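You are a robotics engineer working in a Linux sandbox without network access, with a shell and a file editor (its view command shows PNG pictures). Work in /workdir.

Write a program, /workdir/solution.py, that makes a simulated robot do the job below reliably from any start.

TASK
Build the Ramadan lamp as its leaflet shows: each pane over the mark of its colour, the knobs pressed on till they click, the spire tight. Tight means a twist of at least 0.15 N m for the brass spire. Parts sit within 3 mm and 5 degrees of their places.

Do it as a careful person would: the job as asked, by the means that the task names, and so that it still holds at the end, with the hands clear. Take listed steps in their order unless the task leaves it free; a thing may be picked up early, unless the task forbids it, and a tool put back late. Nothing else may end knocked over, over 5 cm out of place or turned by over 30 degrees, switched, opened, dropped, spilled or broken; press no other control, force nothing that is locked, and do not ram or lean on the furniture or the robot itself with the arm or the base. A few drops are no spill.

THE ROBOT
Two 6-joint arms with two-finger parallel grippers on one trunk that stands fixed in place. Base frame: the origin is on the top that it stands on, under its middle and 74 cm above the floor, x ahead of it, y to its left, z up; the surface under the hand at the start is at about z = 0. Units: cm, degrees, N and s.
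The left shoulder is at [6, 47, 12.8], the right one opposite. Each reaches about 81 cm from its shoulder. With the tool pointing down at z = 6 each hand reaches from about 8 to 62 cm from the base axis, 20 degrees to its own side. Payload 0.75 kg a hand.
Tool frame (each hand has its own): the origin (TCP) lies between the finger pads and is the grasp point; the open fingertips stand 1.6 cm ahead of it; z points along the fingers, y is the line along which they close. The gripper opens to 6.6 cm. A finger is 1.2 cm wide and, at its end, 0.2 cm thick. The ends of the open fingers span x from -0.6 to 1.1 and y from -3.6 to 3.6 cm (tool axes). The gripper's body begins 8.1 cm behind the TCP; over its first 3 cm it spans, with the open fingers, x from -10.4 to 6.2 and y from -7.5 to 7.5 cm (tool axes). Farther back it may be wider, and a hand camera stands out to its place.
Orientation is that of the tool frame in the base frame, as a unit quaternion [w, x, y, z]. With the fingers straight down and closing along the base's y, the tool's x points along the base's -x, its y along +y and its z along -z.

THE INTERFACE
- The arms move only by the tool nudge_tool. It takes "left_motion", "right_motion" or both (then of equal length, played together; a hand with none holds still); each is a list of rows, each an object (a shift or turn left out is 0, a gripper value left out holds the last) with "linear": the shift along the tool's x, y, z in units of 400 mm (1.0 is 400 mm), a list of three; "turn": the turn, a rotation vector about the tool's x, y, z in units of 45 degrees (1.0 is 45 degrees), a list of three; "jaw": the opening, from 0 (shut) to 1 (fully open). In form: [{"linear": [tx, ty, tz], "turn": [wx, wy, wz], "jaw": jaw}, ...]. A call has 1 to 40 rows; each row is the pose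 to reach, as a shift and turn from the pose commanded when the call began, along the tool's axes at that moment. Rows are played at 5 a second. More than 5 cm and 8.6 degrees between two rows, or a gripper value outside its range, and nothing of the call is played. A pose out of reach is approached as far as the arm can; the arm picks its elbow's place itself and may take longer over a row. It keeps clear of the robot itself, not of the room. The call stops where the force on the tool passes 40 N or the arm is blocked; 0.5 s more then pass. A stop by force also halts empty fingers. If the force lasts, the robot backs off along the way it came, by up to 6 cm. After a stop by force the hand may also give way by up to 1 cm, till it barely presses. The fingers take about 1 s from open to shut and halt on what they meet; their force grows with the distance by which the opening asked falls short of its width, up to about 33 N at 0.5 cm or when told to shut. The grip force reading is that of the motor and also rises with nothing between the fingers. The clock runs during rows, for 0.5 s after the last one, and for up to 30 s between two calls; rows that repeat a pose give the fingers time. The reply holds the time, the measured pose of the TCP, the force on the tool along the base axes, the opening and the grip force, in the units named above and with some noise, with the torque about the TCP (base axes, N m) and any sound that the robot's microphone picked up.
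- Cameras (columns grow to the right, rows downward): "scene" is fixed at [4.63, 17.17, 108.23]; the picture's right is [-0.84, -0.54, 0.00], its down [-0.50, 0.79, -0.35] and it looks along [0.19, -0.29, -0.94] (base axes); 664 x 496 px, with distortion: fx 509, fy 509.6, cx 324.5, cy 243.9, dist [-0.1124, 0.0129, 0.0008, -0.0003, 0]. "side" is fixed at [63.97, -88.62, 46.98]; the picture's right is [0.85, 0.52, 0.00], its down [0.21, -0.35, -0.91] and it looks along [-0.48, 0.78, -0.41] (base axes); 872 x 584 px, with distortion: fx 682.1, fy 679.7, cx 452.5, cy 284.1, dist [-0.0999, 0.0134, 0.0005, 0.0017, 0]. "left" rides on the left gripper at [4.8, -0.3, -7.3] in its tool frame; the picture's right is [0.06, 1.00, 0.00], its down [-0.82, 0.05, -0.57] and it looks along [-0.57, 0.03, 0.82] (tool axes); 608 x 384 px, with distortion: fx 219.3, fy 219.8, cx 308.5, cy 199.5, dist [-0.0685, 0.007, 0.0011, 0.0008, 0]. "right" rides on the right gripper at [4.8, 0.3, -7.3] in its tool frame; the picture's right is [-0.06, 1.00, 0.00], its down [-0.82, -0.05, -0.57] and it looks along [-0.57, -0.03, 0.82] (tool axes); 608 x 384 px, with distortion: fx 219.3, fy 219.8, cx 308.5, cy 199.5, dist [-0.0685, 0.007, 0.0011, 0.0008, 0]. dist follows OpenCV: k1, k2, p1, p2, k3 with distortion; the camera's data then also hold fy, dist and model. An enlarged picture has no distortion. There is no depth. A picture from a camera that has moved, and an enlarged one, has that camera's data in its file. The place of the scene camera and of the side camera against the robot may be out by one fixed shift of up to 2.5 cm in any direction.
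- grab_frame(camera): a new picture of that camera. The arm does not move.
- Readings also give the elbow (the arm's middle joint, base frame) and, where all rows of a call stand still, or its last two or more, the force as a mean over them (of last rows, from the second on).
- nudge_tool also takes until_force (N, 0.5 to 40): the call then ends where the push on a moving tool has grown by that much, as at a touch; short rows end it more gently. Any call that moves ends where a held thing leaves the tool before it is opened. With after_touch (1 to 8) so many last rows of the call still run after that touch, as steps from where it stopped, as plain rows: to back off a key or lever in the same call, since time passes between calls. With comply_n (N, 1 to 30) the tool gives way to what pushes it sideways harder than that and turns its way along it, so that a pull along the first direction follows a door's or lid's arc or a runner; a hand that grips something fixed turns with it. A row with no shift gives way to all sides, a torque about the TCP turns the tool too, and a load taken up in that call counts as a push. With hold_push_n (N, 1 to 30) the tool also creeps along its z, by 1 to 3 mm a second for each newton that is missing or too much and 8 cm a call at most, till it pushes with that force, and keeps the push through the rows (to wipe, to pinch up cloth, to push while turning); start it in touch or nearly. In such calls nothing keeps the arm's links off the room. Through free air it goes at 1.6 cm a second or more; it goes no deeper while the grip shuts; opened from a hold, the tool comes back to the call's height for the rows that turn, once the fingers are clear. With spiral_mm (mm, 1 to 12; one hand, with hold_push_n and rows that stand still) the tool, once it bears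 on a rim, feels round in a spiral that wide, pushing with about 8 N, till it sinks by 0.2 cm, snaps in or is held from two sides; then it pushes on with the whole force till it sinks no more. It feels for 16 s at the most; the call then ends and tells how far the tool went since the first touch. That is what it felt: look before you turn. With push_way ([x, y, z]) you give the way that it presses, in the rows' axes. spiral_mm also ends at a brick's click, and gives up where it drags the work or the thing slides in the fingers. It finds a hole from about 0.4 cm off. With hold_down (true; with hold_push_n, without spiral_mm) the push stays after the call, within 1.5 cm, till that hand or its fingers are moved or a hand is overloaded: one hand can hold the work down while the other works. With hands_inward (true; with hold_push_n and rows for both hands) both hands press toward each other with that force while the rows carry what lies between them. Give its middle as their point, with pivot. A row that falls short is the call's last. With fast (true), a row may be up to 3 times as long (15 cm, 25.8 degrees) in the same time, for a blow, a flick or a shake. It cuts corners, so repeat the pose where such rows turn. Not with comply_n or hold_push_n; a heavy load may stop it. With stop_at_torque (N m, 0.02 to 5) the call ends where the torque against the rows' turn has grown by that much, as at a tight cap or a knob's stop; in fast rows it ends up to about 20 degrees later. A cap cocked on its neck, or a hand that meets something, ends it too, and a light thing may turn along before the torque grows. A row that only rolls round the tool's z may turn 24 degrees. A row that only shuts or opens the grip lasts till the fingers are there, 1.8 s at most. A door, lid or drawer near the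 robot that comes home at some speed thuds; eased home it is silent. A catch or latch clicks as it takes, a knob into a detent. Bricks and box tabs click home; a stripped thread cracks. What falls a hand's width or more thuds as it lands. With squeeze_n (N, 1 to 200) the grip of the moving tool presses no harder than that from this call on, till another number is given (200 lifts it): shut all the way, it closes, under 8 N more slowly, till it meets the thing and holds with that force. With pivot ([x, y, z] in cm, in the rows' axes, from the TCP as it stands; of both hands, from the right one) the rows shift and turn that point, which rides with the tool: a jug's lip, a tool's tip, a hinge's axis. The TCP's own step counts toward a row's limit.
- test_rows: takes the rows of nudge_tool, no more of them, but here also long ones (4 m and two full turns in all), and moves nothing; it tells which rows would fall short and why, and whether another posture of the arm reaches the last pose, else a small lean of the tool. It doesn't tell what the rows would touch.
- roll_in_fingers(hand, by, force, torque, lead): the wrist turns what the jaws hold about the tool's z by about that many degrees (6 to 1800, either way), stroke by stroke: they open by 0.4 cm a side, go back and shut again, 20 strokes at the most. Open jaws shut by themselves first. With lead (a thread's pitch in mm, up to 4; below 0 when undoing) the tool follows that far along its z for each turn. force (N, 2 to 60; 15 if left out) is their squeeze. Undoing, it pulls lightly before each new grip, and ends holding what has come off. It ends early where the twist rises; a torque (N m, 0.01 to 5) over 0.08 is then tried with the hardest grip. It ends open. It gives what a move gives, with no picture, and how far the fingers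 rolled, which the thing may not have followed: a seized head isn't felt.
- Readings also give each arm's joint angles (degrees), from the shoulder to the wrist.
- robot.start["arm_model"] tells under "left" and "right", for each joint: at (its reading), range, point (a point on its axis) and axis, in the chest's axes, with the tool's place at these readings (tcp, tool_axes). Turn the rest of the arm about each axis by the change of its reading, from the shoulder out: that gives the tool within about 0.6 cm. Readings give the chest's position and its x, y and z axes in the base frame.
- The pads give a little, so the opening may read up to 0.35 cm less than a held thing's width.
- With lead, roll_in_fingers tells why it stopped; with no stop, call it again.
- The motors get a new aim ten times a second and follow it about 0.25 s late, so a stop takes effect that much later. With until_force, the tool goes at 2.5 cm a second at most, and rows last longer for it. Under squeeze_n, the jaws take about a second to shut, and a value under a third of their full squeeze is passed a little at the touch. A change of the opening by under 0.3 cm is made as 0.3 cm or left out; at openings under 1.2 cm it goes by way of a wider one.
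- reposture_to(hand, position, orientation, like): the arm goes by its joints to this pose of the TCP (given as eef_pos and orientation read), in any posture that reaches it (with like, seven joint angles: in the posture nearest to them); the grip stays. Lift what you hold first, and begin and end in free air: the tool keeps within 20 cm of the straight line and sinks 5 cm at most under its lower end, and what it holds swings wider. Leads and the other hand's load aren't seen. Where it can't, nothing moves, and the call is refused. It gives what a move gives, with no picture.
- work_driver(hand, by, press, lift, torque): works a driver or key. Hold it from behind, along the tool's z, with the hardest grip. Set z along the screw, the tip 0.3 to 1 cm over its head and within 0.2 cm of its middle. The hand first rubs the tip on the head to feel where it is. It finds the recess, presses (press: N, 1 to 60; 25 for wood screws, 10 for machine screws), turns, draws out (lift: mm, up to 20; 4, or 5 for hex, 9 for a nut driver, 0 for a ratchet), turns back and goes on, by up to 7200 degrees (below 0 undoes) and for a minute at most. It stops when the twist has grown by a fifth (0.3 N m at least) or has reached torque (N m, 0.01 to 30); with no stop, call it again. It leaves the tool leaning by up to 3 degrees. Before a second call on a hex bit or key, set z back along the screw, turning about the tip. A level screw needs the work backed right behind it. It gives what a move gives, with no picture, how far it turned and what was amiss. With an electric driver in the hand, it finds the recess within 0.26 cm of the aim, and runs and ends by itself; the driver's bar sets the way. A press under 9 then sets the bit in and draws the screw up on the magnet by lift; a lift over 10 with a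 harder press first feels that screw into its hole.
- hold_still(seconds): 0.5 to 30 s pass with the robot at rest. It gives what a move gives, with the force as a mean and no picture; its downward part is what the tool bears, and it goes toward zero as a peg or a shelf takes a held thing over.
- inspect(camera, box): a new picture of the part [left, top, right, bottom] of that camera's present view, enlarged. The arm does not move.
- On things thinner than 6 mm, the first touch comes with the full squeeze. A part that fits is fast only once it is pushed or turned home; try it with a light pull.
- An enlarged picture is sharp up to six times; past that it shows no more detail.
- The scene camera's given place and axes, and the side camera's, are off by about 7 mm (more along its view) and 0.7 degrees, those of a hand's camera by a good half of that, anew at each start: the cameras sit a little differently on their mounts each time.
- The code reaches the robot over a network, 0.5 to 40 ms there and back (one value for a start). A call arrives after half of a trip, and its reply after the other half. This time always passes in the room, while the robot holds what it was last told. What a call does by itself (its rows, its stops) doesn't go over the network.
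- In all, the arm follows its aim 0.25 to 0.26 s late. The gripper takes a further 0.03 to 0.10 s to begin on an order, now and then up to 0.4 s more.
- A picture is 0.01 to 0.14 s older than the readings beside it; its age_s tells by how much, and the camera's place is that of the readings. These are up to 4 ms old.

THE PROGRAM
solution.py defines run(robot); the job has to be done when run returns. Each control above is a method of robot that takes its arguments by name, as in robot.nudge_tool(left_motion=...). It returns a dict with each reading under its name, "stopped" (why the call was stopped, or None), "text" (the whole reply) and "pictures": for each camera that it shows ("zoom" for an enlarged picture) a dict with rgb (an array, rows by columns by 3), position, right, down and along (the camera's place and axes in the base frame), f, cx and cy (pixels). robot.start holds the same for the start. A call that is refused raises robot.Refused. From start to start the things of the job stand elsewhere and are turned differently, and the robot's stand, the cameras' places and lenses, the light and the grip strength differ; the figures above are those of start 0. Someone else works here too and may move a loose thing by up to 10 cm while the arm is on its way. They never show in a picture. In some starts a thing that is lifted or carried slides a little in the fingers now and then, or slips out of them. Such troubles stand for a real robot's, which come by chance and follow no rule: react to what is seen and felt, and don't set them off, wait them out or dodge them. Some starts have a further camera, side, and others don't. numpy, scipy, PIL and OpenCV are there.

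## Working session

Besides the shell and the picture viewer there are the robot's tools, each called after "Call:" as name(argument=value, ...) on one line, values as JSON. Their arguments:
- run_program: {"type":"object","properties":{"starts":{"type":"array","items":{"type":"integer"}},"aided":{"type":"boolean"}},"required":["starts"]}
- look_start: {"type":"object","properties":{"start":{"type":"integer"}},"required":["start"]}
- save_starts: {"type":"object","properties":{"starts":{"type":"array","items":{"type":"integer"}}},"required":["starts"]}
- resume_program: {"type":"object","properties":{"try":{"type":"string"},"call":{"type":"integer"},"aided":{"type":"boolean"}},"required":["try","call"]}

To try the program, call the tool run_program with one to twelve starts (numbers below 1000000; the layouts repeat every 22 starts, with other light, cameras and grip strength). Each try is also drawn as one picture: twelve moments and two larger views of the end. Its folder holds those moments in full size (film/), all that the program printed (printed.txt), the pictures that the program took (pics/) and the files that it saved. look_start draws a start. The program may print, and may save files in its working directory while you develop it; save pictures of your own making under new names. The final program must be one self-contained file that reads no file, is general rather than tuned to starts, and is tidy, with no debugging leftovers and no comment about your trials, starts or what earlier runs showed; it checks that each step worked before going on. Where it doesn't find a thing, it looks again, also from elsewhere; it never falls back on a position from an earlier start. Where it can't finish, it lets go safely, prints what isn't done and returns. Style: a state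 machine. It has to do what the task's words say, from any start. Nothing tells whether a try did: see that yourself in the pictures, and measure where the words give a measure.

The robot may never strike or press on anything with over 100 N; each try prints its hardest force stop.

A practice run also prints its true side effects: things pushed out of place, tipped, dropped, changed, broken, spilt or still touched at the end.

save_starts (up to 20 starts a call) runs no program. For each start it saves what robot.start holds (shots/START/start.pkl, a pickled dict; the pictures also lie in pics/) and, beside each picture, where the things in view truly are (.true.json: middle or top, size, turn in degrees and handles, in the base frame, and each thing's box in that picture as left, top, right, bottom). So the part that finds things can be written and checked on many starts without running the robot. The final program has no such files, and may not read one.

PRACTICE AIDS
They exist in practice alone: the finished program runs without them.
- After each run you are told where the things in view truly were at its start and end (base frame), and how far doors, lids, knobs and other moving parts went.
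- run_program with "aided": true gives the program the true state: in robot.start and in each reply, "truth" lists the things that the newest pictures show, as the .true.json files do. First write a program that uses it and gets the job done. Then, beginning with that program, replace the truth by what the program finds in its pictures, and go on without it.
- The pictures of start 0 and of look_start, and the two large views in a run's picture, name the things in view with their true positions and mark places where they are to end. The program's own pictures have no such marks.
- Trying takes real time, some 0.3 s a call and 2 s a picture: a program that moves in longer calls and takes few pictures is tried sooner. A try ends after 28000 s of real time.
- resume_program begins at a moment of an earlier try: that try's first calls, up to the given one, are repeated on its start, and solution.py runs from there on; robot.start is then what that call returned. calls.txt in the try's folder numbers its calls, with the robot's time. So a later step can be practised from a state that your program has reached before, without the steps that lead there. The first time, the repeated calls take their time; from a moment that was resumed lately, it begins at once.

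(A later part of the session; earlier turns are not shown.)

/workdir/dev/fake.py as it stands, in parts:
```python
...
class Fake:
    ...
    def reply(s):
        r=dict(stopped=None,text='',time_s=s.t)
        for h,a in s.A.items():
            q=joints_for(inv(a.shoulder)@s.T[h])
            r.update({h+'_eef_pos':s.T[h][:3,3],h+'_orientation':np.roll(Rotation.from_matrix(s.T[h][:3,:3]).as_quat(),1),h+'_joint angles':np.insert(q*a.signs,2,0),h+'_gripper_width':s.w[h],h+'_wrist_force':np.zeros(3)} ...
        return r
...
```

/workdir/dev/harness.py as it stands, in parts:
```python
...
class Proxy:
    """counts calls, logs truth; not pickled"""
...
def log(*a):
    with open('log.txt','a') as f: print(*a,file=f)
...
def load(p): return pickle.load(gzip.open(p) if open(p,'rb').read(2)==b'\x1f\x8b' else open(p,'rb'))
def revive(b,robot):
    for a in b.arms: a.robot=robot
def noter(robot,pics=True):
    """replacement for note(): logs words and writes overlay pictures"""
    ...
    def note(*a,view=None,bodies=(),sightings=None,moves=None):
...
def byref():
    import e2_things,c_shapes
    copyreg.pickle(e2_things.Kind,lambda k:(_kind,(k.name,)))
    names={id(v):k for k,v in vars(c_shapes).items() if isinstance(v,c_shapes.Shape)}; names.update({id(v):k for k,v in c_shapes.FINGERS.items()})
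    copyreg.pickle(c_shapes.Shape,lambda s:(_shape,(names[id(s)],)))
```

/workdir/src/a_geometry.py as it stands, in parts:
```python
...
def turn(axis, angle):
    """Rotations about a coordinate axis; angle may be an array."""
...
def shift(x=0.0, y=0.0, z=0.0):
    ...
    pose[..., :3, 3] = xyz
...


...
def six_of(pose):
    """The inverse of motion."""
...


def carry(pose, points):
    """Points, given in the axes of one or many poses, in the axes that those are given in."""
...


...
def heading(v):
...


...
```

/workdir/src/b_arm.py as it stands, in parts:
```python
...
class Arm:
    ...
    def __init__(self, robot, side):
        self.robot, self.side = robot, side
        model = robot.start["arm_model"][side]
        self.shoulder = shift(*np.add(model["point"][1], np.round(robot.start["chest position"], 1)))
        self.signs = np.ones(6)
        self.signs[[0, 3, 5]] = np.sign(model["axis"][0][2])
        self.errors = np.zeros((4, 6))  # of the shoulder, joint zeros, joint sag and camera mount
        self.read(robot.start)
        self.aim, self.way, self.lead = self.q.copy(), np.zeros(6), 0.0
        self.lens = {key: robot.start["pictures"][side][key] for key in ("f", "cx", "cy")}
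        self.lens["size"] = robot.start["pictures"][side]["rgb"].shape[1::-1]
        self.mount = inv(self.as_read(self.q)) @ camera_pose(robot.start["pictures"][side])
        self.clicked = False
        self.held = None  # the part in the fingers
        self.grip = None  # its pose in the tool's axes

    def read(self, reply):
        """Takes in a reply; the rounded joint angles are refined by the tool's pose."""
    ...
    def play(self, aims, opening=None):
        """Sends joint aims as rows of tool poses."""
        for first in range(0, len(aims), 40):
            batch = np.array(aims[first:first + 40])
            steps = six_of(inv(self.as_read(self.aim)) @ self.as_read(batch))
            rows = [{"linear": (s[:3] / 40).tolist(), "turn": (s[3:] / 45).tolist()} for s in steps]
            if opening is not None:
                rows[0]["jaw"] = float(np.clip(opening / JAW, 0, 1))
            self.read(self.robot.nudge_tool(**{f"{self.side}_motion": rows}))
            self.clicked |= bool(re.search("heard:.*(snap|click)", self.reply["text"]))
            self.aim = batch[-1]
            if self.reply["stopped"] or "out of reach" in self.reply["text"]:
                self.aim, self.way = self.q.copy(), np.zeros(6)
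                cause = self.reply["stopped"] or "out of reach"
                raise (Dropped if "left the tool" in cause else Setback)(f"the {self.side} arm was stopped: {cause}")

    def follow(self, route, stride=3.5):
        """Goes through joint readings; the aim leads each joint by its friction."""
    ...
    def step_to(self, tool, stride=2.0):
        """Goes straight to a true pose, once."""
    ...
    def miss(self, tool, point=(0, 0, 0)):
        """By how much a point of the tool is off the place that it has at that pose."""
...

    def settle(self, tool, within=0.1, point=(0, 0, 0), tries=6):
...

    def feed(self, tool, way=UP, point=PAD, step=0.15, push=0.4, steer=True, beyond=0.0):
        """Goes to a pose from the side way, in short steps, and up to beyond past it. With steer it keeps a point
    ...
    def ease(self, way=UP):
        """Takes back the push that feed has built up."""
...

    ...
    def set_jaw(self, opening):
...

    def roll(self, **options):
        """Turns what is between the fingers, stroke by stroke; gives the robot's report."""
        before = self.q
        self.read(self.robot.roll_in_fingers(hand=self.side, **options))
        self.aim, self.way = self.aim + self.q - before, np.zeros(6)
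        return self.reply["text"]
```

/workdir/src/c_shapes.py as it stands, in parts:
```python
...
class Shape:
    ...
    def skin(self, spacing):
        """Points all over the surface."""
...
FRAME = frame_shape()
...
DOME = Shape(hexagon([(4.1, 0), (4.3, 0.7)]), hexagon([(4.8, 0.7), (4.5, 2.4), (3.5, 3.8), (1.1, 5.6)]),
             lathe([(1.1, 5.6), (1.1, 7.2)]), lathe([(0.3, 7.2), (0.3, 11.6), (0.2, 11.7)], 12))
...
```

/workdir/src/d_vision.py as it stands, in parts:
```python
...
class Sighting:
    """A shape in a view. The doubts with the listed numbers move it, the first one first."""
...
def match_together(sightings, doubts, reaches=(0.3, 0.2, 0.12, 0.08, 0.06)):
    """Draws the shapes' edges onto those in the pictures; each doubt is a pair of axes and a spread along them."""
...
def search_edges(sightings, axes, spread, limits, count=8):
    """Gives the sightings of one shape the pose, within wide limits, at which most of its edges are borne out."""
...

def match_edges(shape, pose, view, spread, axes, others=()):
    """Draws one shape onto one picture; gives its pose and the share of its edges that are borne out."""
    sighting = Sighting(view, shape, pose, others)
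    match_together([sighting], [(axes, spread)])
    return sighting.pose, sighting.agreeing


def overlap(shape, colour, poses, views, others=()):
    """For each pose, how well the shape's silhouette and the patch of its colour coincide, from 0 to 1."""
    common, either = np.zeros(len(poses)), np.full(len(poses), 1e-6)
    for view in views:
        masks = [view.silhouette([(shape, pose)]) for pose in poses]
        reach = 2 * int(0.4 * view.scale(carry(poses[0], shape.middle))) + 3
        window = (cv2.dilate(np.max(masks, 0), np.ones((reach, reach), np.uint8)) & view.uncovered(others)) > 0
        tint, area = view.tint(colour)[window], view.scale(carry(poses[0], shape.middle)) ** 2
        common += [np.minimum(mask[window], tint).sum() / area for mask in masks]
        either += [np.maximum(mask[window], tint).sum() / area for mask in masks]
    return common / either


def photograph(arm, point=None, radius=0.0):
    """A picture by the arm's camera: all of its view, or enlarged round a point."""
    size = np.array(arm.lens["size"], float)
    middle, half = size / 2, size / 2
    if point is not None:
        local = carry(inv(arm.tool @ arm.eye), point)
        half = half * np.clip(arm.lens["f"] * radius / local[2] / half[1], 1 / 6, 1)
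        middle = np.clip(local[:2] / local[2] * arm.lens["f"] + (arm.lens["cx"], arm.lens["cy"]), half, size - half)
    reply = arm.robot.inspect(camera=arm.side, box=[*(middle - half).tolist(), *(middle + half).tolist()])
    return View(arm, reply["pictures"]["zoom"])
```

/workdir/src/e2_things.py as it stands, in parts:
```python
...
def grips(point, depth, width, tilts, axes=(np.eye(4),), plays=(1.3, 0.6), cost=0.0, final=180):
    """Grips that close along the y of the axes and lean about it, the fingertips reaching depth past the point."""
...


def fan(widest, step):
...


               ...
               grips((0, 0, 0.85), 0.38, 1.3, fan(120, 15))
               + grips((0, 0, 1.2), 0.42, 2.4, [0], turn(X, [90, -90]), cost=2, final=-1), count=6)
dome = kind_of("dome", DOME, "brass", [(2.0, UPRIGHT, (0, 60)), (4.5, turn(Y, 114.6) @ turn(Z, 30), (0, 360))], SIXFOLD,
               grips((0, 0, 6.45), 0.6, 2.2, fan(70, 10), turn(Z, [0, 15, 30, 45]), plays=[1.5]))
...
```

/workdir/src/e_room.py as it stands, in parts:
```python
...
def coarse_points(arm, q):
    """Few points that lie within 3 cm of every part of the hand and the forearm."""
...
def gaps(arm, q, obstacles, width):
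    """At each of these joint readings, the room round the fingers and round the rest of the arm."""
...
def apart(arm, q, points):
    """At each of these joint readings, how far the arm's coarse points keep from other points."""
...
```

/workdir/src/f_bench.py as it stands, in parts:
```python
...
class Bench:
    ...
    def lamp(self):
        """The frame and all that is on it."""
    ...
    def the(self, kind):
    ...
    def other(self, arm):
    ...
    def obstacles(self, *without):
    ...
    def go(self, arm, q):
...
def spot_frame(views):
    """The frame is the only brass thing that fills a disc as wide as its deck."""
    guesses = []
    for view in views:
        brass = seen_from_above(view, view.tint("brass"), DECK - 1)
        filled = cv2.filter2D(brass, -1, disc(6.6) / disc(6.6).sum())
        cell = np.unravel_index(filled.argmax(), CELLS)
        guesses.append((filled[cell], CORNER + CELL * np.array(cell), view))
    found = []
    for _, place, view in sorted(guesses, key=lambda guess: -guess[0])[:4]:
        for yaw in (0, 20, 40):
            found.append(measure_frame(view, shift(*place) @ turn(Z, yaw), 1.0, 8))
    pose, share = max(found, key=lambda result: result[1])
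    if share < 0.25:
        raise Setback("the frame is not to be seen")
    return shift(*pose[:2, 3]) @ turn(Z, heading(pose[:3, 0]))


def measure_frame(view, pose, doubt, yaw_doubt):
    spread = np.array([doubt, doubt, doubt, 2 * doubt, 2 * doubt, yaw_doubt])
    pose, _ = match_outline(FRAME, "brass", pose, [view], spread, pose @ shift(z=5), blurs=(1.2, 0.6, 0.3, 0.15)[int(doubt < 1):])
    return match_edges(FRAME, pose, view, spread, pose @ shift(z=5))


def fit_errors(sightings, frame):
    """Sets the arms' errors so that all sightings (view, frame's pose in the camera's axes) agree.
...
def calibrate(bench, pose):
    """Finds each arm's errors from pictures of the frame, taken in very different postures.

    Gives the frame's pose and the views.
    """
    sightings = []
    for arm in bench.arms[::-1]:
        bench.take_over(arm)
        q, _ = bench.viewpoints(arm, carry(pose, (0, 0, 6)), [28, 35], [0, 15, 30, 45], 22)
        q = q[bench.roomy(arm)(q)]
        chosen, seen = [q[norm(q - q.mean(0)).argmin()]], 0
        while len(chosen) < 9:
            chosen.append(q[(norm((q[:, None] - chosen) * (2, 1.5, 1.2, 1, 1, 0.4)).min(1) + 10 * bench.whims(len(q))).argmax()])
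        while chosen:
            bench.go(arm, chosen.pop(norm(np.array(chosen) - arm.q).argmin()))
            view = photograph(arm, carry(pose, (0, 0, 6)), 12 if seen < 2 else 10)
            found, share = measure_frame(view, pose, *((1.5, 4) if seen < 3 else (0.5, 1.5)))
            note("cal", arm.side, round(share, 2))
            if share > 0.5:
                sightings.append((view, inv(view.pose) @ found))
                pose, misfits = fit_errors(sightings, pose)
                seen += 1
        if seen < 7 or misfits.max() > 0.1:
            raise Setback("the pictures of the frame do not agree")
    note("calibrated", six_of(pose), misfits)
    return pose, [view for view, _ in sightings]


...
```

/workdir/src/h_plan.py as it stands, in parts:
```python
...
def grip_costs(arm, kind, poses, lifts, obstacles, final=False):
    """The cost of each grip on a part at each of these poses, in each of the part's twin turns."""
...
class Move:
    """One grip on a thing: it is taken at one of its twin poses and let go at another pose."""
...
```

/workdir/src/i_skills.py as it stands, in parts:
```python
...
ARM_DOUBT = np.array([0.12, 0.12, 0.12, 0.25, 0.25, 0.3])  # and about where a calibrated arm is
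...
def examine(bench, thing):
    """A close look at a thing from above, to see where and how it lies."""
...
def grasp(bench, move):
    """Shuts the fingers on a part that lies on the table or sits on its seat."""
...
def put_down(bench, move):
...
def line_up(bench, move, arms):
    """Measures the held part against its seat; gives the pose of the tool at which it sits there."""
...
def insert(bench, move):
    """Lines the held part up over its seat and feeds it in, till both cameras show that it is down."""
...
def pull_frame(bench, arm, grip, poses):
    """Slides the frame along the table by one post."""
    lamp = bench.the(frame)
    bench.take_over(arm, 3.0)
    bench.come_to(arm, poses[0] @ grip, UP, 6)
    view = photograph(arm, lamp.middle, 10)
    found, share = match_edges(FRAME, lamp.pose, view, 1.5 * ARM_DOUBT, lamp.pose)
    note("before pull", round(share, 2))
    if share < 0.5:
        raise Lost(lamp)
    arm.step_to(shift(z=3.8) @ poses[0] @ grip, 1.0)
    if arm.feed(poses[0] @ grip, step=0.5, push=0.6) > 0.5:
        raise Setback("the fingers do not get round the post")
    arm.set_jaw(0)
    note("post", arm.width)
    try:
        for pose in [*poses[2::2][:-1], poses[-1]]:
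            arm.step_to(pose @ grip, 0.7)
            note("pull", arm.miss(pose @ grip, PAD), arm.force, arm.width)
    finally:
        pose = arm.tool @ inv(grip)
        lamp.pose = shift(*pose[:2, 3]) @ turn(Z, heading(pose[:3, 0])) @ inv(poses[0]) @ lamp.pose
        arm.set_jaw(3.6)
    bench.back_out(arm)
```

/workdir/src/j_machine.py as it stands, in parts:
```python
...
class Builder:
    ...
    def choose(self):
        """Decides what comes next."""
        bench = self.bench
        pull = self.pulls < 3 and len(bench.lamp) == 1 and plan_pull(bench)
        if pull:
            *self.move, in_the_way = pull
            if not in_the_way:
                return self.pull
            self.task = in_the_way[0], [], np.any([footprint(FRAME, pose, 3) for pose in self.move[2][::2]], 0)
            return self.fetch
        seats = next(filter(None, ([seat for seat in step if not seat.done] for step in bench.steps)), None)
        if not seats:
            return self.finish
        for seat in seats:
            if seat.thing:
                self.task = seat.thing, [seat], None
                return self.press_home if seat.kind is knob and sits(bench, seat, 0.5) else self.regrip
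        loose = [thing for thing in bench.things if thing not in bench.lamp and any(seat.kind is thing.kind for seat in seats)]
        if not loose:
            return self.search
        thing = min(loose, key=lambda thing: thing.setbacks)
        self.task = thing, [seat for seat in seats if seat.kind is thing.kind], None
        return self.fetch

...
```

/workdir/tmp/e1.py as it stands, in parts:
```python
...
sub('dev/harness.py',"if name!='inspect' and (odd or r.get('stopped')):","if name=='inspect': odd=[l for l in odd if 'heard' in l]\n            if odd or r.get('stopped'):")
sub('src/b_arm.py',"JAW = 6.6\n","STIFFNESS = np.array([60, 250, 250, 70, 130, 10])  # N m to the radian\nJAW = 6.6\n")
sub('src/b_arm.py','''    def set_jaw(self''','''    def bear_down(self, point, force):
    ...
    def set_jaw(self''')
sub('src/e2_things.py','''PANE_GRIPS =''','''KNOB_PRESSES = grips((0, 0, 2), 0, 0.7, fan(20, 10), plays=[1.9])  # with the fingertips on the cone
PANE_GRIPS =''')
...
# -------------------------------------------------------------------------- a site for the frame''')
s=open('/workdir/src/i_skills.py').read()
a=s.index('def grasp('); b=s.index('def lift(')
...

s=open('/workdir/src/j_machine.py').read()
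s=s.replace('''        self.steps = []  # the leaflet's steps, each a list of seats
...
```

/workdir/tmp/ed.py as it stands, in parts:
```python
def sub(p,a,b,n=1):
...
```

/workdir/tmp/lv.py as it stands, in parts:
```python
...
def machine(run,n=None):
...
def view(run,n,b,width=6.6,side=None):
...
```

View /workdir/tmp/m.png

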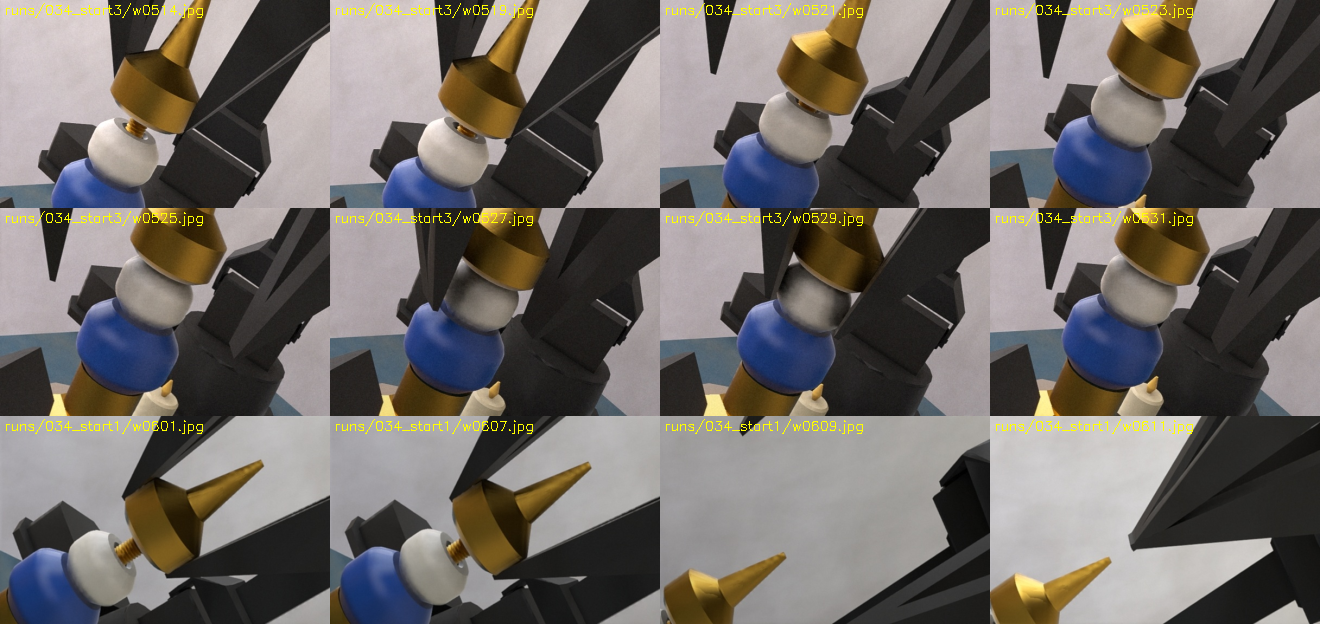

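```bash
cd /workdir
ls runs/034_start3/c5*.pkl; cat > solution.py <<'E'
import sys; sys.path.insert(0,'/workdir/dev')
from drive import *
def run(robot):
    byref(); robot=Proxy(robot); robot.n=513; a_geometry.LISTENERS.append(noter(robot,0))
    m=load('/workdir/runs/034_start3/c513.pkl')[0]; b=m.bench; revive(b,robot); b.setbacks=0
    a=m.move.arm; o=b.other(a); mv=m.move
    def tr(w):
        v=photograph(o,carry(a.tool,PAD),2.5); cv2.imwrite('w%04d.jpg'%robot.n,v.rgb[...,::-1])
        log(robot.n,w,a.tool[:3,3],a.q,a.force,a.width,[t['yaw'] for t in robot.truth if 'dome' in t['name']])
    tw=lambda: np.array(a.reply[a.side+'_wrist_torque'])[2]
    tool=line_up(b,mv,[a,o]); axis=(tool@a.grip)[:3,3]; log('grip',six_of(a.grip),'axis',axis)
    q=np.tile(a.q,(23,1)); q[:,5]=np.arange(-165,166,15); log('room',np.minimum(*gaps(a,q,b.obstacles(),3.5)),apart(a,q,coarse_points(o,o.q)))
    left=a.feed(tool,point=a.grip[:3,3],step=0.1,steer=False,push=0.35); log(left,a.lead); tr('on')
    z=a.tool[2,3]; tight=0
    for k in range(9):
        T=[]
        while a.q[5]<100 and tight<3:
            a.play([a.aim+(0,0,0,0,0,7.5),a.aim+(0,0,0,0,0,15)]); T.append((tw(),round(a.aim[5]-a.q[5],2))); z-=0.1*15/360
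            tight+=abs(tw())>0.2
        log(' '.join('%.2f/%.1f'%t for t in T)); tr('turned')
        a.ease(); a.set_jaw(3.5)
        if tight: break
        q=a.q.copy(); q[5]=-100; a.follow([q])
        goal=shift(*axis[:2],z)@turn(Z,heading(a.tool[:3,0])+180)@turn(Y,180)
        a.settle(goal,0.08); log('miss',a.miss(goal)); a.set_jaw(0)
    tr('end'); a.step_to(shift(z=4)@a.tool); tr('end')
E
```

```text
runs/034_start3/c513.pkl
runs/034_start3/c539.pkl
```

Call:
resume_program(try="034_start3", call=513, aided=true)

```text
start 3: the program ran to its end; ended at 802 s after 170 calls; force stops 0; side effects: none; picture: runs/035_start3/film.png
truly, at the start (base frame, cm): six-sided frame middle [19.8, 6.6, 7.3], turned -28.0 degrees; battery candle middle [9.6, 30.6, 4.3], turned 31.0 degrees; red pane middle [38.8, 37.1, 5.7], turned -7.0 degrees; green pane middle [37.3, 24.6, 5.7], turned -7.0 degrees; red pane middle [38.3, 33.0, 5.7], turned -7.0 degrees; green pane middle [36.7, 20.4, 5.7], turned -7.0 degrees; red pane middle [37.8, 28.8, 5.7], turned -7.0 degrees; green pane middle [36.2, 16.3, 5.7], turned -7.0 degrees; six-sided collar middle [41.5, -21.0, 1.7], turned -90.0 degrees; brass dome middle [46.2, -38.0, 5.9], turned -41.0 degrees; large blue bead middle [42.5, 0.9, 1.1], turned -37.0 degrees; small white bead middle [34.4, 1.8, 0.8], turned 53.0 degrees; corner knob middle [12.2, -12.8, 0.6], turned 0.0 degrees; corner knob middle [15.5, -31.4, 1.8], turned -86.0 degrees; corner knob middle [26.7, -33.6, 0.6], turned 17.0 degrees; corner knob middle [38.9, -6.6, 0.6], turned -49.0 degrees
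truly, at the end (base frame, cm): six-sided frame middle [19.8, 6.6, 7.3], turned -28.0 degrees; battery candle middle [9.6, 30.6, 4.3], turned 31.0 degrees; red pane middle [38.8, 37.1, 5.7], turned -7.0 degrees; green pane middle [37.3, 24.6, 5.7], turned -7.0 degrees; red pane middle [38.3, 33.0, 5.7], turned -7.0 degrees; green pane middle [36.7, 20.4, 5.7], turned -7.0 degrees; red pane middle [37.8, 28.8, 5.7], turned -7.0 degrees; green pane middle [36.2, 16.3, 5.7], turned -7.0 degrees; six-sided collar middle [19.8, 6.6, 13.2], turned 31.0 degrees; brass dome middle [19.8, 6.6, 18.9], turned 31.0 degrees; large blue bead middle [19.8, 6.6, 21.3], turned -62.0 degrees; small white bead middle [19.8, 6.6, 23.2], turned 46.0 degrees; corner knob middle [12.2, -12.8, 0.6], turned 0.0 degrees; corner knob middle [15.5, -31.4, 1.8], turned -86.0 degrees; corner knob middle [26.7, -33.6, 0.6], turned 17.0 degrees; corner knob middle [38.9, -6.6, 0.6], turned -49.0 degrees
```

```bash
cd /workdir; cat runs/035_start3/log.txt | cut -c1-420; python tmp/mont.py tmp/m.png 5 260 runs/035_start3/w*.jpg
```

```text
517 0s sight spire [-0.13  0.    0.12 -0.21 -0.25 -0.13] base [ 0.08  0.24 -0.27] [-0.04 -0.04  0.29] 0.37/180 0.92/235 0.80/104 0.80/148 0.24/21 0.46/140
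grip [ -0.14  -0.23   1.71  -0.06 179.15  -0.12] axis [19.6   7.08 23.73]
room [0.   0.8  0.8  0.8  0.8  0.8  0.97 0.8  0.8  0.8  0.92 0.8  0.98 0.8  0.99 0.8  0.8  0.8  0.8  0.8  0.8  0.8  0.8 ] [9.2  8.11 7.2  6.63 6.51 6.89 7.66 8.68 9.67 9.67 9.67 9.67 9.2  8.11 7.2  6.63 6.51 6.89 7.66 8.68 9.67 9.67 9.67]
0.6953624910616192 0.4274198122548647
523 on [19.66  7.1  26.13] [-71.02  13.6   65.21   0.01 100.63   4.29] [-1.6 -1.2 10.4] 2.35 [32.0]
0.00/0.4 0.08/0.5 0.05/0.0 0.04/0.2 0.06/0.4 0.04/0.4 0.06/0.6
531 turned [19.83  6.99 26.12] [-70.88  13.29  65.68   0.08  99.62 108.27] [ 1.  -5.4  8.4] 2.35 [31.0]
miss [ 0.07 -0.04  0.01]
0.03/0.1 0.02/0.1 0.01/0.2 0.02/0.3 0.05/0.3 0.05/0.2 0.02/0.1 0.01/0.3 0.01/0.2 0.03/0.2 0.04/0.2 0.02/0.1 0.05/0.1 0.07/0.3
554 turned [19.64  6.91 25.8 ] [-71.22  13.69  65.72   0.21  99.84 108.91] [-0.9  3.8 -0.4] 2.24 [31.0]
miss [ 0.05 -0.   -0.02]
0.03/0.1 0.03/0.1 0.05/0.5 0.05/0.3 0.05/0.1 0.04/0.1 0.01/0.1 0.01/0.4 0.05/0.1 0.02/0.4 0.06/0.0 0.01/0.4 0.02/0.5 0.02/0.1
575 turned [19.57  6.83 25.99] [-71.33  14.02  64.89   0.19 100.5  110.62] [-0.2 -1.8  2. ] 2.4 [31.0]
miss [ 0.05 -0.05 -0.01]
0.03/0.5 0.05/0.0 0.04/0.4 0.05/0.2 0.01/0.2 0.05/-0.0 0.07/0.2 0.01/0.4 0.05/0.4 0.03/0.5 0.01/0.3 0.03/0.4 0.05/0.1 0.05/0.2
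598 turned [19.68  6.97 25.79] [-71.09  13.39  66.17   0.09  99.44 110.03] [ 1.4 -7.7  7.1] 2.24 [31.0]
miss [ 0.07 -0.01 -0.12]
0.00/-0.2 0.04/-0.0 0.01/0.1 0.03/0.2 0.00/0.4 0.03/0.4 0.04/0.2 0.02/0.1 0.02/0.5 0.04/0.6 -0.02/0.3 0.03/0.3 0.04/0.4 0.04/0.4
622 turned [19.74  7.08 26.34] [-70.99  13.05  65.6    0.17  99.87 108.97] [-0.4  0.  -5. ] 2.38 [30.0]
miss [-0.    0.02  0.03]
0.03/0.2 0.03/0.1 0.05/0.3 0.03/0.3 0.02/0.1 0.06/0.3 0.02/-0.2 0.04/0.1 0.06/0.1 0.04/0.3 0.03/0.4 0.04/0.1 0.02/0.4 0.04/0.1
644 turned [19.56  6.93 25.74] [-71.12  13.44  66.21  -0.21  99.44 110.1 ] [-0.4  1.4  0.3] 2.4 [32.0]
miss [-0.01  0.   -0.02]
0.04/0.3 0.08/0.4 0.07/-0.0 0.04/-0.1 0.03/-0.0 0.02/0.1 -0.01/0.4 0.00/0.3 0.03/0.4 0.06/0.1 -0.01/0.2 0.03/0.3 0.05/0.3 0.07/0.2
664 turned [19.66  7.05 25.61] [-71.11  13.23  66.77   0.15  99.12 109.7 ] [0.1 0.2 0.1] 2.24 [32.0]
miss [-0.03  0.05 -0.04]
0.05/0.4 0.04/0.3 0.02/0.3 0.04/0.2 0.12/0.5 0.21/1.7 0.17/1.1 0.28/1.7 0.31/2.3
679 turned [19.73  7.34 25.83] [-70.63  12.37  67.56  -0.41  98.7   32.98] [ 1.  -3.1  0.1] 2.35 [30.0]
681 end [19.58  7.32 25.83] [-70.82  12.37  67.56  -0.41  98.77  35.39] [ 0.6 -1.4 -0.7] 3.54 [31.0]
683 end [19.63  7.2  29.77] [-70.79  15.2   55.67  -0.44 107.99  35.38] [-2.5  7.4 -5.9] 3.54 [31.0]
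```

View /workdir/tmp/m.png

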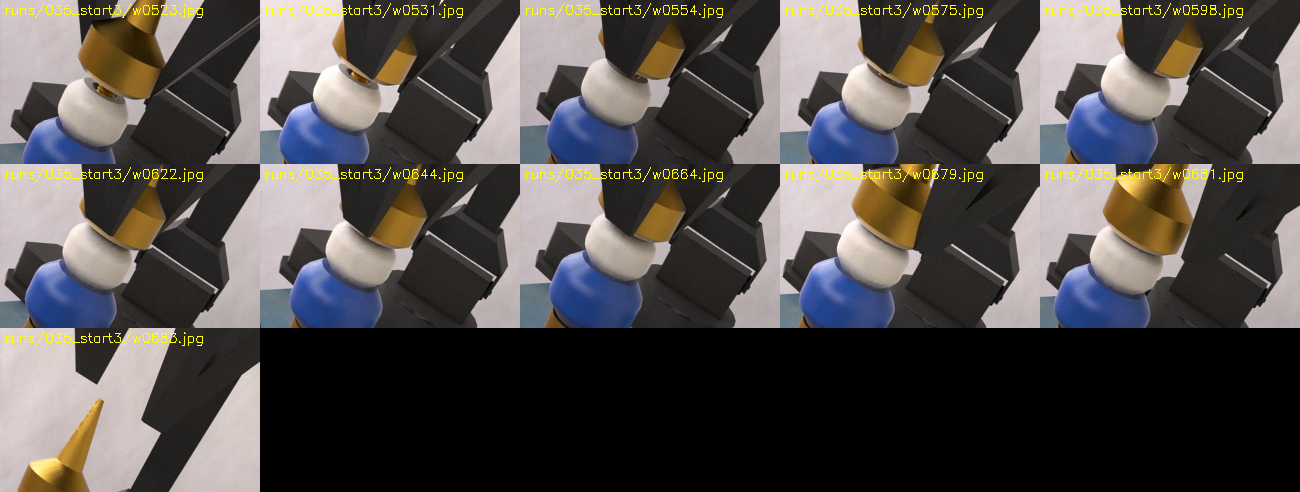

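```bash
cd /workdir && python tmp/lg.py 034_start2 364 432 '^(?!.*state)' 150; python tmp/lg.py 034_start2 630 770 '^(?!.*state)' 150; python tmp/lg.py 034_start[13] 0 999 'dome' 150; sed -n '383,387p' runs/034_start2/calls.txt
```

```text
== 034_start2
365 locate dome .94 .88 [41.24 -55.66 5.84] 0
365 move right 20 20 seat
368 locate dome .87 .91 [41.27 -55.7 5.85] 1
383 at grip -.01 [-.03 -.08 -.01] [-3.5 1.7 -1.3]
384 width 2.11
[386] stopped in row 2 (right hand): the held thing left the tool; the commanded pose is now the measured one stopped in row 2 (right hand): the held 
386 SETBACK the right arm was stopped: stopped in row 2 (right hand): the held thing left the tool; the commanded pose is now the measured one
400 searched True []
402 locate dome .86 .8 [40.06 -56.05 5.84] 0
402 move right 20 20 seat
406 locate dome .88 .85 [40.1 -56.08 5.86] 0
421 at grip -.06 [-.1 .05 -.08] [-1.3 -.5 2.4]
422 width 2.07
428 sight dome [.41 -.11 .39 -.19 .05 -.02] base [.02 -.1 -.07] [0. 0. 0.] .81/385 .74/106 .72/104
== 034_start2
631 locate spire .83 .67 [19.77 28.26 1.24] 90
631 move left 38 52 [4.4 14.2 0.]
634 locate spire .84 .66 [19.86 28.31 1.23] 90
647 at grip -.04 [-.04 -.07 -.06] [-1. -1.3 2.6]
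648 width 2.34
[651] stopped in row 1 (left hand): the held thing left the tool; the commanded pose is now the measured one stopped in row 1 (left hand): the held th
651 SETBACK the left arm was stopped: stopped in row 1 (left hand): the held thing left the tool; the commanded pose is now the measured one
665 searched True []
667 locate spire .81 .44 [18.06 24.87 1.25] 90
667 move left 18 18 [5.4 12.46 1.25]
671 locate spire .8 .46 [17.99 24.87 1.24] 91
682 at grip .04 [-.08 -.09 .05] [1.1 0. 3.3]
683 width 2.42
702 put -.07 [.7 5.5 7.5]
709 locate spire .81 .74 [4.45 14.09 .86] 112
709 move left 22 0 [21.61 28.2 1.25]
712 locate spire .86 .73 [4.48 14.15 .84] 112
724 at grip -.08 [.06 .03 -.08] [-.4 -.2 2.4]
725 width 2.42
741 put -.1 [-3.5 4.5 18.2]
748 locate spire .83 .74 [19.61 28.73 1.23] 90
748 move left 52 38 [4.4 14.2 0.]
752 locate spire .84 .64 [19.47 28.89 1.19] 89
764 at grip .01 [-.01 .05 0.] [.3 -1.2 2.5]
765 width 2.34
== 034_start1
317 locate dome .94 .87 [44.46 -42.07 5.85] 1
320 locate dome .89 .75 [44.43 -42.06 5.89] 1
341 sight dome [0. .1 .64 .17 -.1 .41] base [.03 .06 .03] [0. -0. 0.] .78/343 .95/102 .95/90
348 sight dome [.08 .08 .67 -.22 -.52 .39] base [.05 .02 .05] [-.23 -.15 -.06] .77/341 .95/232 .96/123 .96/117 .85/111 .90/197
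364 sight dome [-.08 .04 -.04 -.33 -.04 .08] base [.05 .03 .09] [-.25 -.15 -.08] .77/341 .93/197 .96/135 .95/129 .84/139 .88/196
371 sight dome [.06 -.05 .03 -.16 .32 -.16] base [.03 .01 .04] [-.22 -.14 -.03] .83/357 .83/364 .80/182 .83/203 .91/113 .94/157
663 SETBACK the dome is not where it was
== 034_start3
152 locate dome .93 .83 [46.19 -37.7 5.84] 1
156 locate dome .84 .8 [46.21 -37.69 5.89] 1
177 sight dome [.2 -.1 .21 .21 .26 .6] base [-.29 .05 .15] [0. 0. -0.] .73/345 .89/86 .87/79
183 sight dome [.24 -.11 .17 .16 .23 .55] base [-.07 -0. -.04] [.14 .04 .06] .79/344 .85/338 .95/98 .95/96 .95/182 .94/216
202 sight dome [-.01 .03 .08 -.01 .28 -.14] base [-.13 -.06 .01] [.15 .04 -.02] .79/342 .82/309 .95/109 .95/108 .97/177 .95/214
209 sight dome [-.03 .06 -.02 -.05 -.05 .03] base [-.09 .05 -.02] [.13 -0. .01] .81/327 .83/371 .96/124 .96/122 .96/142 .94/172
383 630.7 s nudge_tool
384 631.8 s nudge_tool
385 633.5 s nudge_tool
386 635.4 s nudge_tool
387 637.0 s nudge_tool
```

```bash
cd /workdir && for s in 1 2 3; do grep -A3 "state deliver" runs/034_start$s/log.txt | grep sight | awk -v s=$s '{printf "%s %s %s ", s,$1,$4; sub(/^[^[]*\[/,""); sub(/\].*/,""); print}' | tr -s ' ' | awk '!seen[$3 $2/20]++' ; done; grep -h "sight\|width" runs/022_start0/log.txt | cut -c1-70 | awk '/width/{w=$0;f=2;next} f>0{f--; if(f==0) print}' | tr -s ' '
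```

```text
1 276 collar -0.03 0.07 0.2 0.6 -0.24 0.46
1 282 collar 0.03 0.09 0.12 0.68 -0.57 0.51
1 341 dome 0. 0.1 0.64 0.17 -0.1 0.41
1 348 dome 0.08 0.08 0.67 -0.22 -0.52 0.39
1 403 blue 0.16 -0.09 0. 0.09 0.62 -0.14
1 410 blue 0.21 -0.07 0. 0.22 0.74 -0.03
1 471 white -0.05 -0.07 -0.13 0.21 -0.8 -0. 
1 477 white -0.01 -0.09 -0.13 0.25 -1.12 0.02
1 588 spire 0.12 -0.1 -0.16 -0.05 0.06 0.15
1 594 spire -0.13 0.15 -0.06 -0.25 0.89 -0.08
1 657 spire 0.14 -0.1 -0.21 0.06 -0.99 0.1 
1 663 spire -0.43 0.03 -0.09 -0.43 -0.9 -0.07
2 326 collar -0.01 -0.13 -0.04 0.37 -0.07 0.02
2 332 collar 0.02 -0.12 0.02 0.3 -0.11 -0.02
2 428 dome 0.41 -0.11 0.39 -0.19 0.05 -0.02
2 434 dome 0.41 -0.02 0.37 -0.3 -0.25 -0.1 
2 483 blue 0.03 0.11 0.12 0.03 0.06 -0.08
2 490 blue 0.08 0.13 0.09 -0.15 0.12 -0.04
2 551 white -0.02 0.06 0.18 -0.24 -0.51 -0.26
2 557 white -0.03 0.12 0.07 -0.04 -1.05 -0.06
2 815 spire 0.04 0.09 0.09 -0.19 0.44 -0.08
2 821 spire 0.02 0.09 0.17 -0.18 0.4 0.09
3 112 collar 0.07 -0.09 -0.13 -0.37 -0.76 0.07
3 118 collar 0.1 -0.08 -0.19 -0.5 -0.76 -0.15
3 177 dome 0.2 -0.1 0.21 0.21 0.26 0.6 
3 183 dome 0.24 -0.11 0.17 0.16 0.23 0.55
3 240 blue 0.13 -0.03 0.01 -0.14 0.26 -0.06
3 247 blue 0.31 -0.05 0.06 0.82 -1.05 -0.41
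3 329 white -0.07 -0.06 0.04 -0.1 -0.43 0.02
3 335 white -0. -0.04 0.03 -0.1 -0.44 0.04
3 501 spire -0.06 -0.04 0.04 0.21 -0.25 -0.02
3 507 spire 0.05 -0.23 -0.17 0.14 -0.37 0.17
```

```bash
cd /workdir && for s in 0 1 2 3; do grep -h " cal \|SETBACK the pic" runs/034_start$s/log.txt | awk '{printf "%s:%s%s ", $1, substr($4,1,1), $5}'; echo; done; python tmp/mont.py tmp/m.png 3 440 $(ls runs/034_start0/film/*.png | head -6)
```

```text
48:r0.85 50:r0.86 52:r0.87 54:r0.87 56:r0.88 58:r0.88 60:r0.87 62:r0.86 64:r0.68 64:tpictures 113:r0.87 115:r0.86 117:r0.87 119:r0.84 121:r0.85 124:r0.86 127:r0.86 129:r0.86 131:r0.89 135:l0.77 137:l0.82 139:l0.84 141:l0.77 143:l0.78 146:l0.81 148:l0.83 150:l0.83 152:l0.82 
49:r0.45 51:r0.73 53:r0.8 55:r0.8 57:r0.84 59:r0.81 61:r0.82 63:r0.84 65:r0.81 68:l0.84 70:l0.83 72:l0.82 74:l0.85 76:l0.83 79:l0.86 81:l0.84 84:l0.85 86:l0.82 
49:r0.8 51:r0.8 53:r0.81 55:r0.8 57:r0.81 59:r0.8 61:r0.82 63:r0.82 65:r0.81 68:l0.82 70:l0.82 72:l0.68 74:l0.8 77:l0.8 81:l0.82 83:l0.8 85:l0.83 87:l0.8 87:tpictures 134:r0.84 137:r0.84 139:r0.76 141:r0.83 143:r0.83 145:r0.81 147:r0.82 150:r0.82 152:r0.81 155:l0.81 157:l0.82 159:l0.8 161:l0.83 163:l0.8 165:l0.81 167:l0.8 169:l0.79 172:l0.81 
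49:r0.8 51:r0.82 53:r0.81 55:r0.81 57:r0.8 59:r0.82 61:r0.81 63:r0.81 65:r0.8 68:l0.86 70:l0.81 72:l0.82 74:l0.83 76:l0.81 78:l0.84 80:l0.82 82:l0.81 84:l0.83 
```

View /workdir/tmp/m.png

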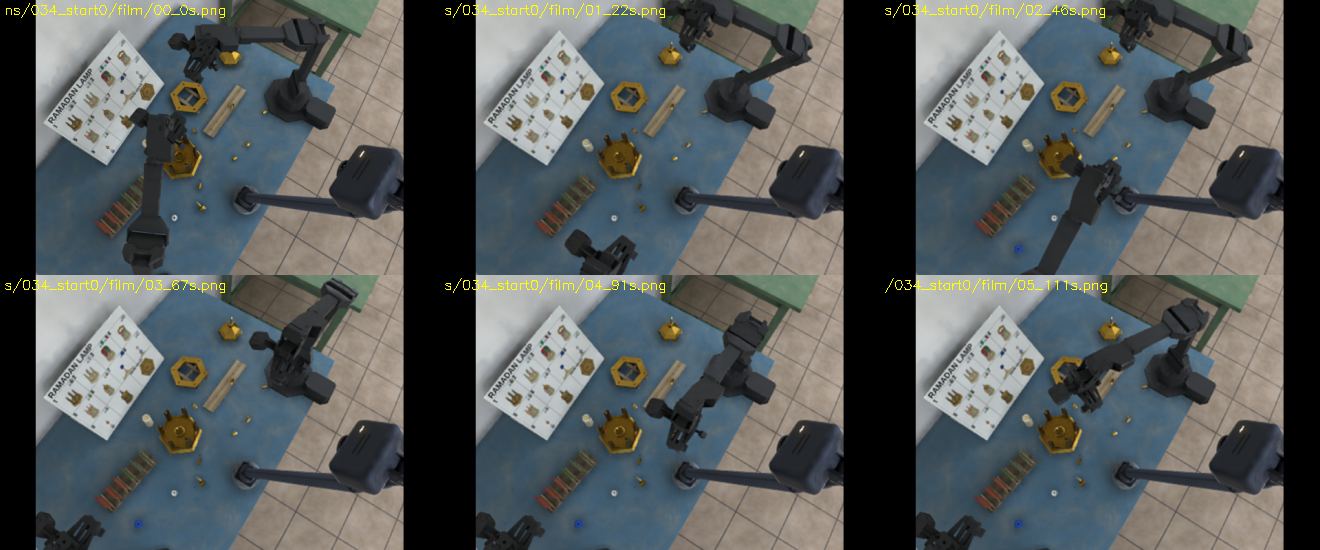

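```bash
cd /workdir && cat > tmp/c1.py <<'E'
from lv import *
for R,hi,lo in(('034_start1',86,48),('034_start3',84,48),('034_start2',87,48)):
    m=machine(R,hi); b=m.bench; F=b.the(frame).pose
    L=[(int(l.split()[0]),l.split()[3]) for l in open(f'/workdir/runs/{R}/log.txt') if ' cal ' in l and lo<=int(l.split()[0])<=hi]
    V=[view(R,n,b,side=s) for n,s in L]; S=[];out=[]
    for v in V:
        s=[Sighting(v,FRAME,F,[])]; search_edges(s,F@shift(z=5),np.array([.4,.4,.4,1,1,1]),[.6,.6,.6,1.5,1.5,2],3); S.append((v,inv(v.pose)@s[0].pose)); out.append(s[0].agreeing)
    ages=[json.load(open(f))['age_s'] for f in sorted(glob.glob(f'/workdir/runs/{R}/pics/*zoom.json'))[:60]]
    p,mis=fit_errors(S,F); print(R,'age',min(ages),max(ages),six_of(p)); print(np.array(out)); print(mis); print(b.left.errors.ravel()); print(b.right.errors.ravel())
E
cd tmp && python c1.py
```

```text
034_start1 age 0.062 0.097 [32.08 -1.29  0.    0.    0.   31.31]
[0.83 0.78 0.81 0.8  0.83 0.8  0.83 0.85 0.81 0.83 0.84 0.82 0.85 0.84 0.87 0.84 0.84 0.83]
[0.03 0.06 0.03 0.02 0.02 0.04 0.06 0.02 0.04 0.03 0.03 0.04 0.02 0.03 0.02 0.03 0.06 0.06]
[-0.01 -0.01 -0.09  0.34 -0.31 -0.02 -0.84  0.03 -0.24  2.34  0.98 -3.01 -0.    0.16  0.26 -0.14 -0.09  0.09  0.33 -0.33 -0.11 -0.05  0.07 -0.36]
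[ 0.01  0.01 -0.15 -0.26  0.13 -0.01 -0.21 -0.6   0.71  0.22  1.1   2.02 -0.    0.04 -0.31 -0.18 -0.03  0.3   0.32  0.14 -0.35  0.33  0.1   0.22]
034_start3 age 0.098 0.135 [19.6   6.81  0.    0.    0.   31.98]
[0.82 0.82 0.82 0.83 0.81 0.83 0.81 0.82 0.81 0.86 0.81 0.83 0.83 0.82 0.84 0.82 0.81 0.84]
[0.02 0.03 0.02 0.05 0.05 0.03 0.05 0.04 0.02 0.02 0.03 0.07 0.01 0.01 0.04 0.04 0.02 0.03]
[-0.    0.18  0.09  0.37 -0.27  0.    0.1   0.24 -0.26 -0.19  0.76 -2.12 -0.    0.06 -0.03 -0.09 -0.02 -0.09  0.32 -0.07  0.34  0.16  0.23 -0.15]
[ 0.   -0.18  0.07  0.82 -0.12 -0.01 -0.47  0.37 -1.59  2.25  0.61 -2.76  0.    0.2   1.16  0.71  0.08 -0.14 -0.27  0.26  0.39 -0.15 -0.   -0.24]Traceback (most recent call last):
  File "/workdir/tmp/c1.py", line 3, in <module>
    m=machine(R,hi); b=m.bench; F=b.the(frame).pose
                                  ~~~~~^^^^^^^
  File "/workdir/src/f_bench.py", line 65, in the
    return next(thing for thing in self.things if thing.kind is kind)
StopIteration
```

```bash
cd /workdir && python - <<'E'
import sys; sys.path.insert(0,'/workdir/tmp')
from ed import sub
sub('src/b_arm.py',"        self.clicked = False\n","        self.clicked = self.stirred = False\n")
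sub('src/b_arm.py',"            self.aim = batch[-1]\n","            self.aim, self.stirred = batch[-1], True\n")
s=open('src/b_arm.py').read()
a=s.index('    def roll(')
s=s[:a]+'''    def rest(self):
        """Lets the arm come to rest after a move."""
        if self.stirred:
            self.read(self.robot.hold_still(seconds=0.5))
            self.stirred = False
'''
open('src/b_arm.py','w').write(s)
sub('src/d_vision.py',"    size = np.array(arm.lens","    arm.rest()\n    size = np.array(arm.lens")
sub('src/f_bench.py','''    return match_edges(FRAME, pose, view, spread, pose @ shift(z=5))
''','''    sighting = Sighting(view, FRAME, pose, [])
    search_edges([sighting], pose @ shift(z=5), spread, [0.4, 0.4, 0.4, 0, 0, 3], 2)
    return sighting.pose, sighting.agreeing
''')
sub('src/f_bench.py',"if share > 0.5:","if share > 0.65:")
sub('src/f_bench.py',"if share < 0.25:","if share < 0.4:")
sub('src/f_bench.py','''        if seen < 7 or misfits.max() > 0.1:
''','''        if seen > 7 and misfits.max() > 0.06:
            del sightings[misfits.argmax()]
            pose, misfits = fit_errors(sightings, pose)
        if seen < 7 or misfits.max() > 0.08:
''')
sub('src/i_skills.py','''    view = photograph(arm, lamp.middle, 10)
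    found, share = match_edges(FRAME, lamp.pose, view, 1.5 * ARM_DOUBT, lamp.pose)
    note("before pull", round(share, 2))
    if share < 0.5:
''','''    sighting = Sighting(photograph(arm, lamp.middle, 10), *lamp.body, [])
    match_together([sighting], [(lamp.pose, 1.5 * ARM_DOUBT)])
    note("before pull", round(sighting.agreeing, 2))
    if sighting.agreeing < 0.55:
''')
s=open('src/d_vision.py').read()
a=s.index('def match_edges('); b=s.index('def overlap(')
open('src/d_vision.py','w').write(s[:a]+s[b:])
sub('src/e2_things.py','''               + grips((0, 0, 1.2), 0.42, 2.4, [0], turn(X, [90, -90]), cost=2, final=-1), count=6)''','''               + grips((0, 0, 1.2), 0.42, 2.4, fan(20, 20), turn(X, [90, -90]), cost=2, final=-1)
               + grips((0, 0, 0.75), 0.38, 1.55, [-110, -90, -70, 70, 90, 110], turn(X, [30, -30]), [1.3, 0.7], 3, -1), count=6)''')
sub('src/j_machine.py','''            if not in_the_way:''','''            in_the_way = [thing for thing in in_the_way if thing.setbacks < 2]
            if not in_the_way:''')
E
cat > solution.py <<'E'
import sys; sys.path.insert(0,'/workdir/dev')
from drive import *
def stop(m,s):
    if s!='choose': return
    b=m.bench; D=b.the(dome); robot=b.left.robot
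    def tr(a,w):
        photograph(a); t=[t for t in robot.truth if 'dome' in t['name']][0]; e=carry(a.tool@a.grip,DOME.middle)
        log(w,np.array(t['centre'])-e,'tilt',t.get('tilt'),a.width,a.reply[a.side+'_gripper_force'])
    ax=turn(Z,[0,15,30,45])
    for name,G in [('neck0',grips((0,0,6.45),.6,2.2,[0],ax,[1.5])),('neck20',grips((0,0,6.45),.6,2.2,[20],ax,[1.5])),('neck-20',grips((0,0,6.45),.6,2.2,[-20],ax,[1.5])),
                   ('rod0',grips((0,0,8),.5,.6,[0],ax,[1.5])),('neck50',grips((0,0,6.6),1.0,2.2,[50,-50],ax,[1.5])),('rod40',grips((0,0,8.8),1.5,.6,[40,-40],ax,[1.5]))]:
        try:
            examine(b,D); a=b.right; dome.grips=G
            c=grip_costs(a,dome,D.pose[None],[6],b.obstacles(D))[0]; g,t=np.unravel_index(c.argmin(),c.shape); log(name,c.min())
            if not np.isfinite(c.min()): continue
            mv=Move(a,D,G[g],dome.twins[t],D.pose@dome.twins[t],None,D.pose@dome.twins[t]); grasp(b,mv); tr(a,'gripped')
            a.step_to(shift(z=1.5)@a.tool,.6); tr(a,'lifted'); robot.hold_still(seconds=8); tr(a,'waited')
            for k in range(2):
                for d in(3,-3,-3,3): q=a.q.copy(); q[0]+=d; a.follow([q])
            tr(a,'shaken'); put_down(b,mv)
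        except Setback as e:
            log('SETBACK',e); a.held=None; a.set_jaw(4)
    return True
def run(robot):
    go(robot,pics=1,stop=stop)
E
```

```text
(no output)
```

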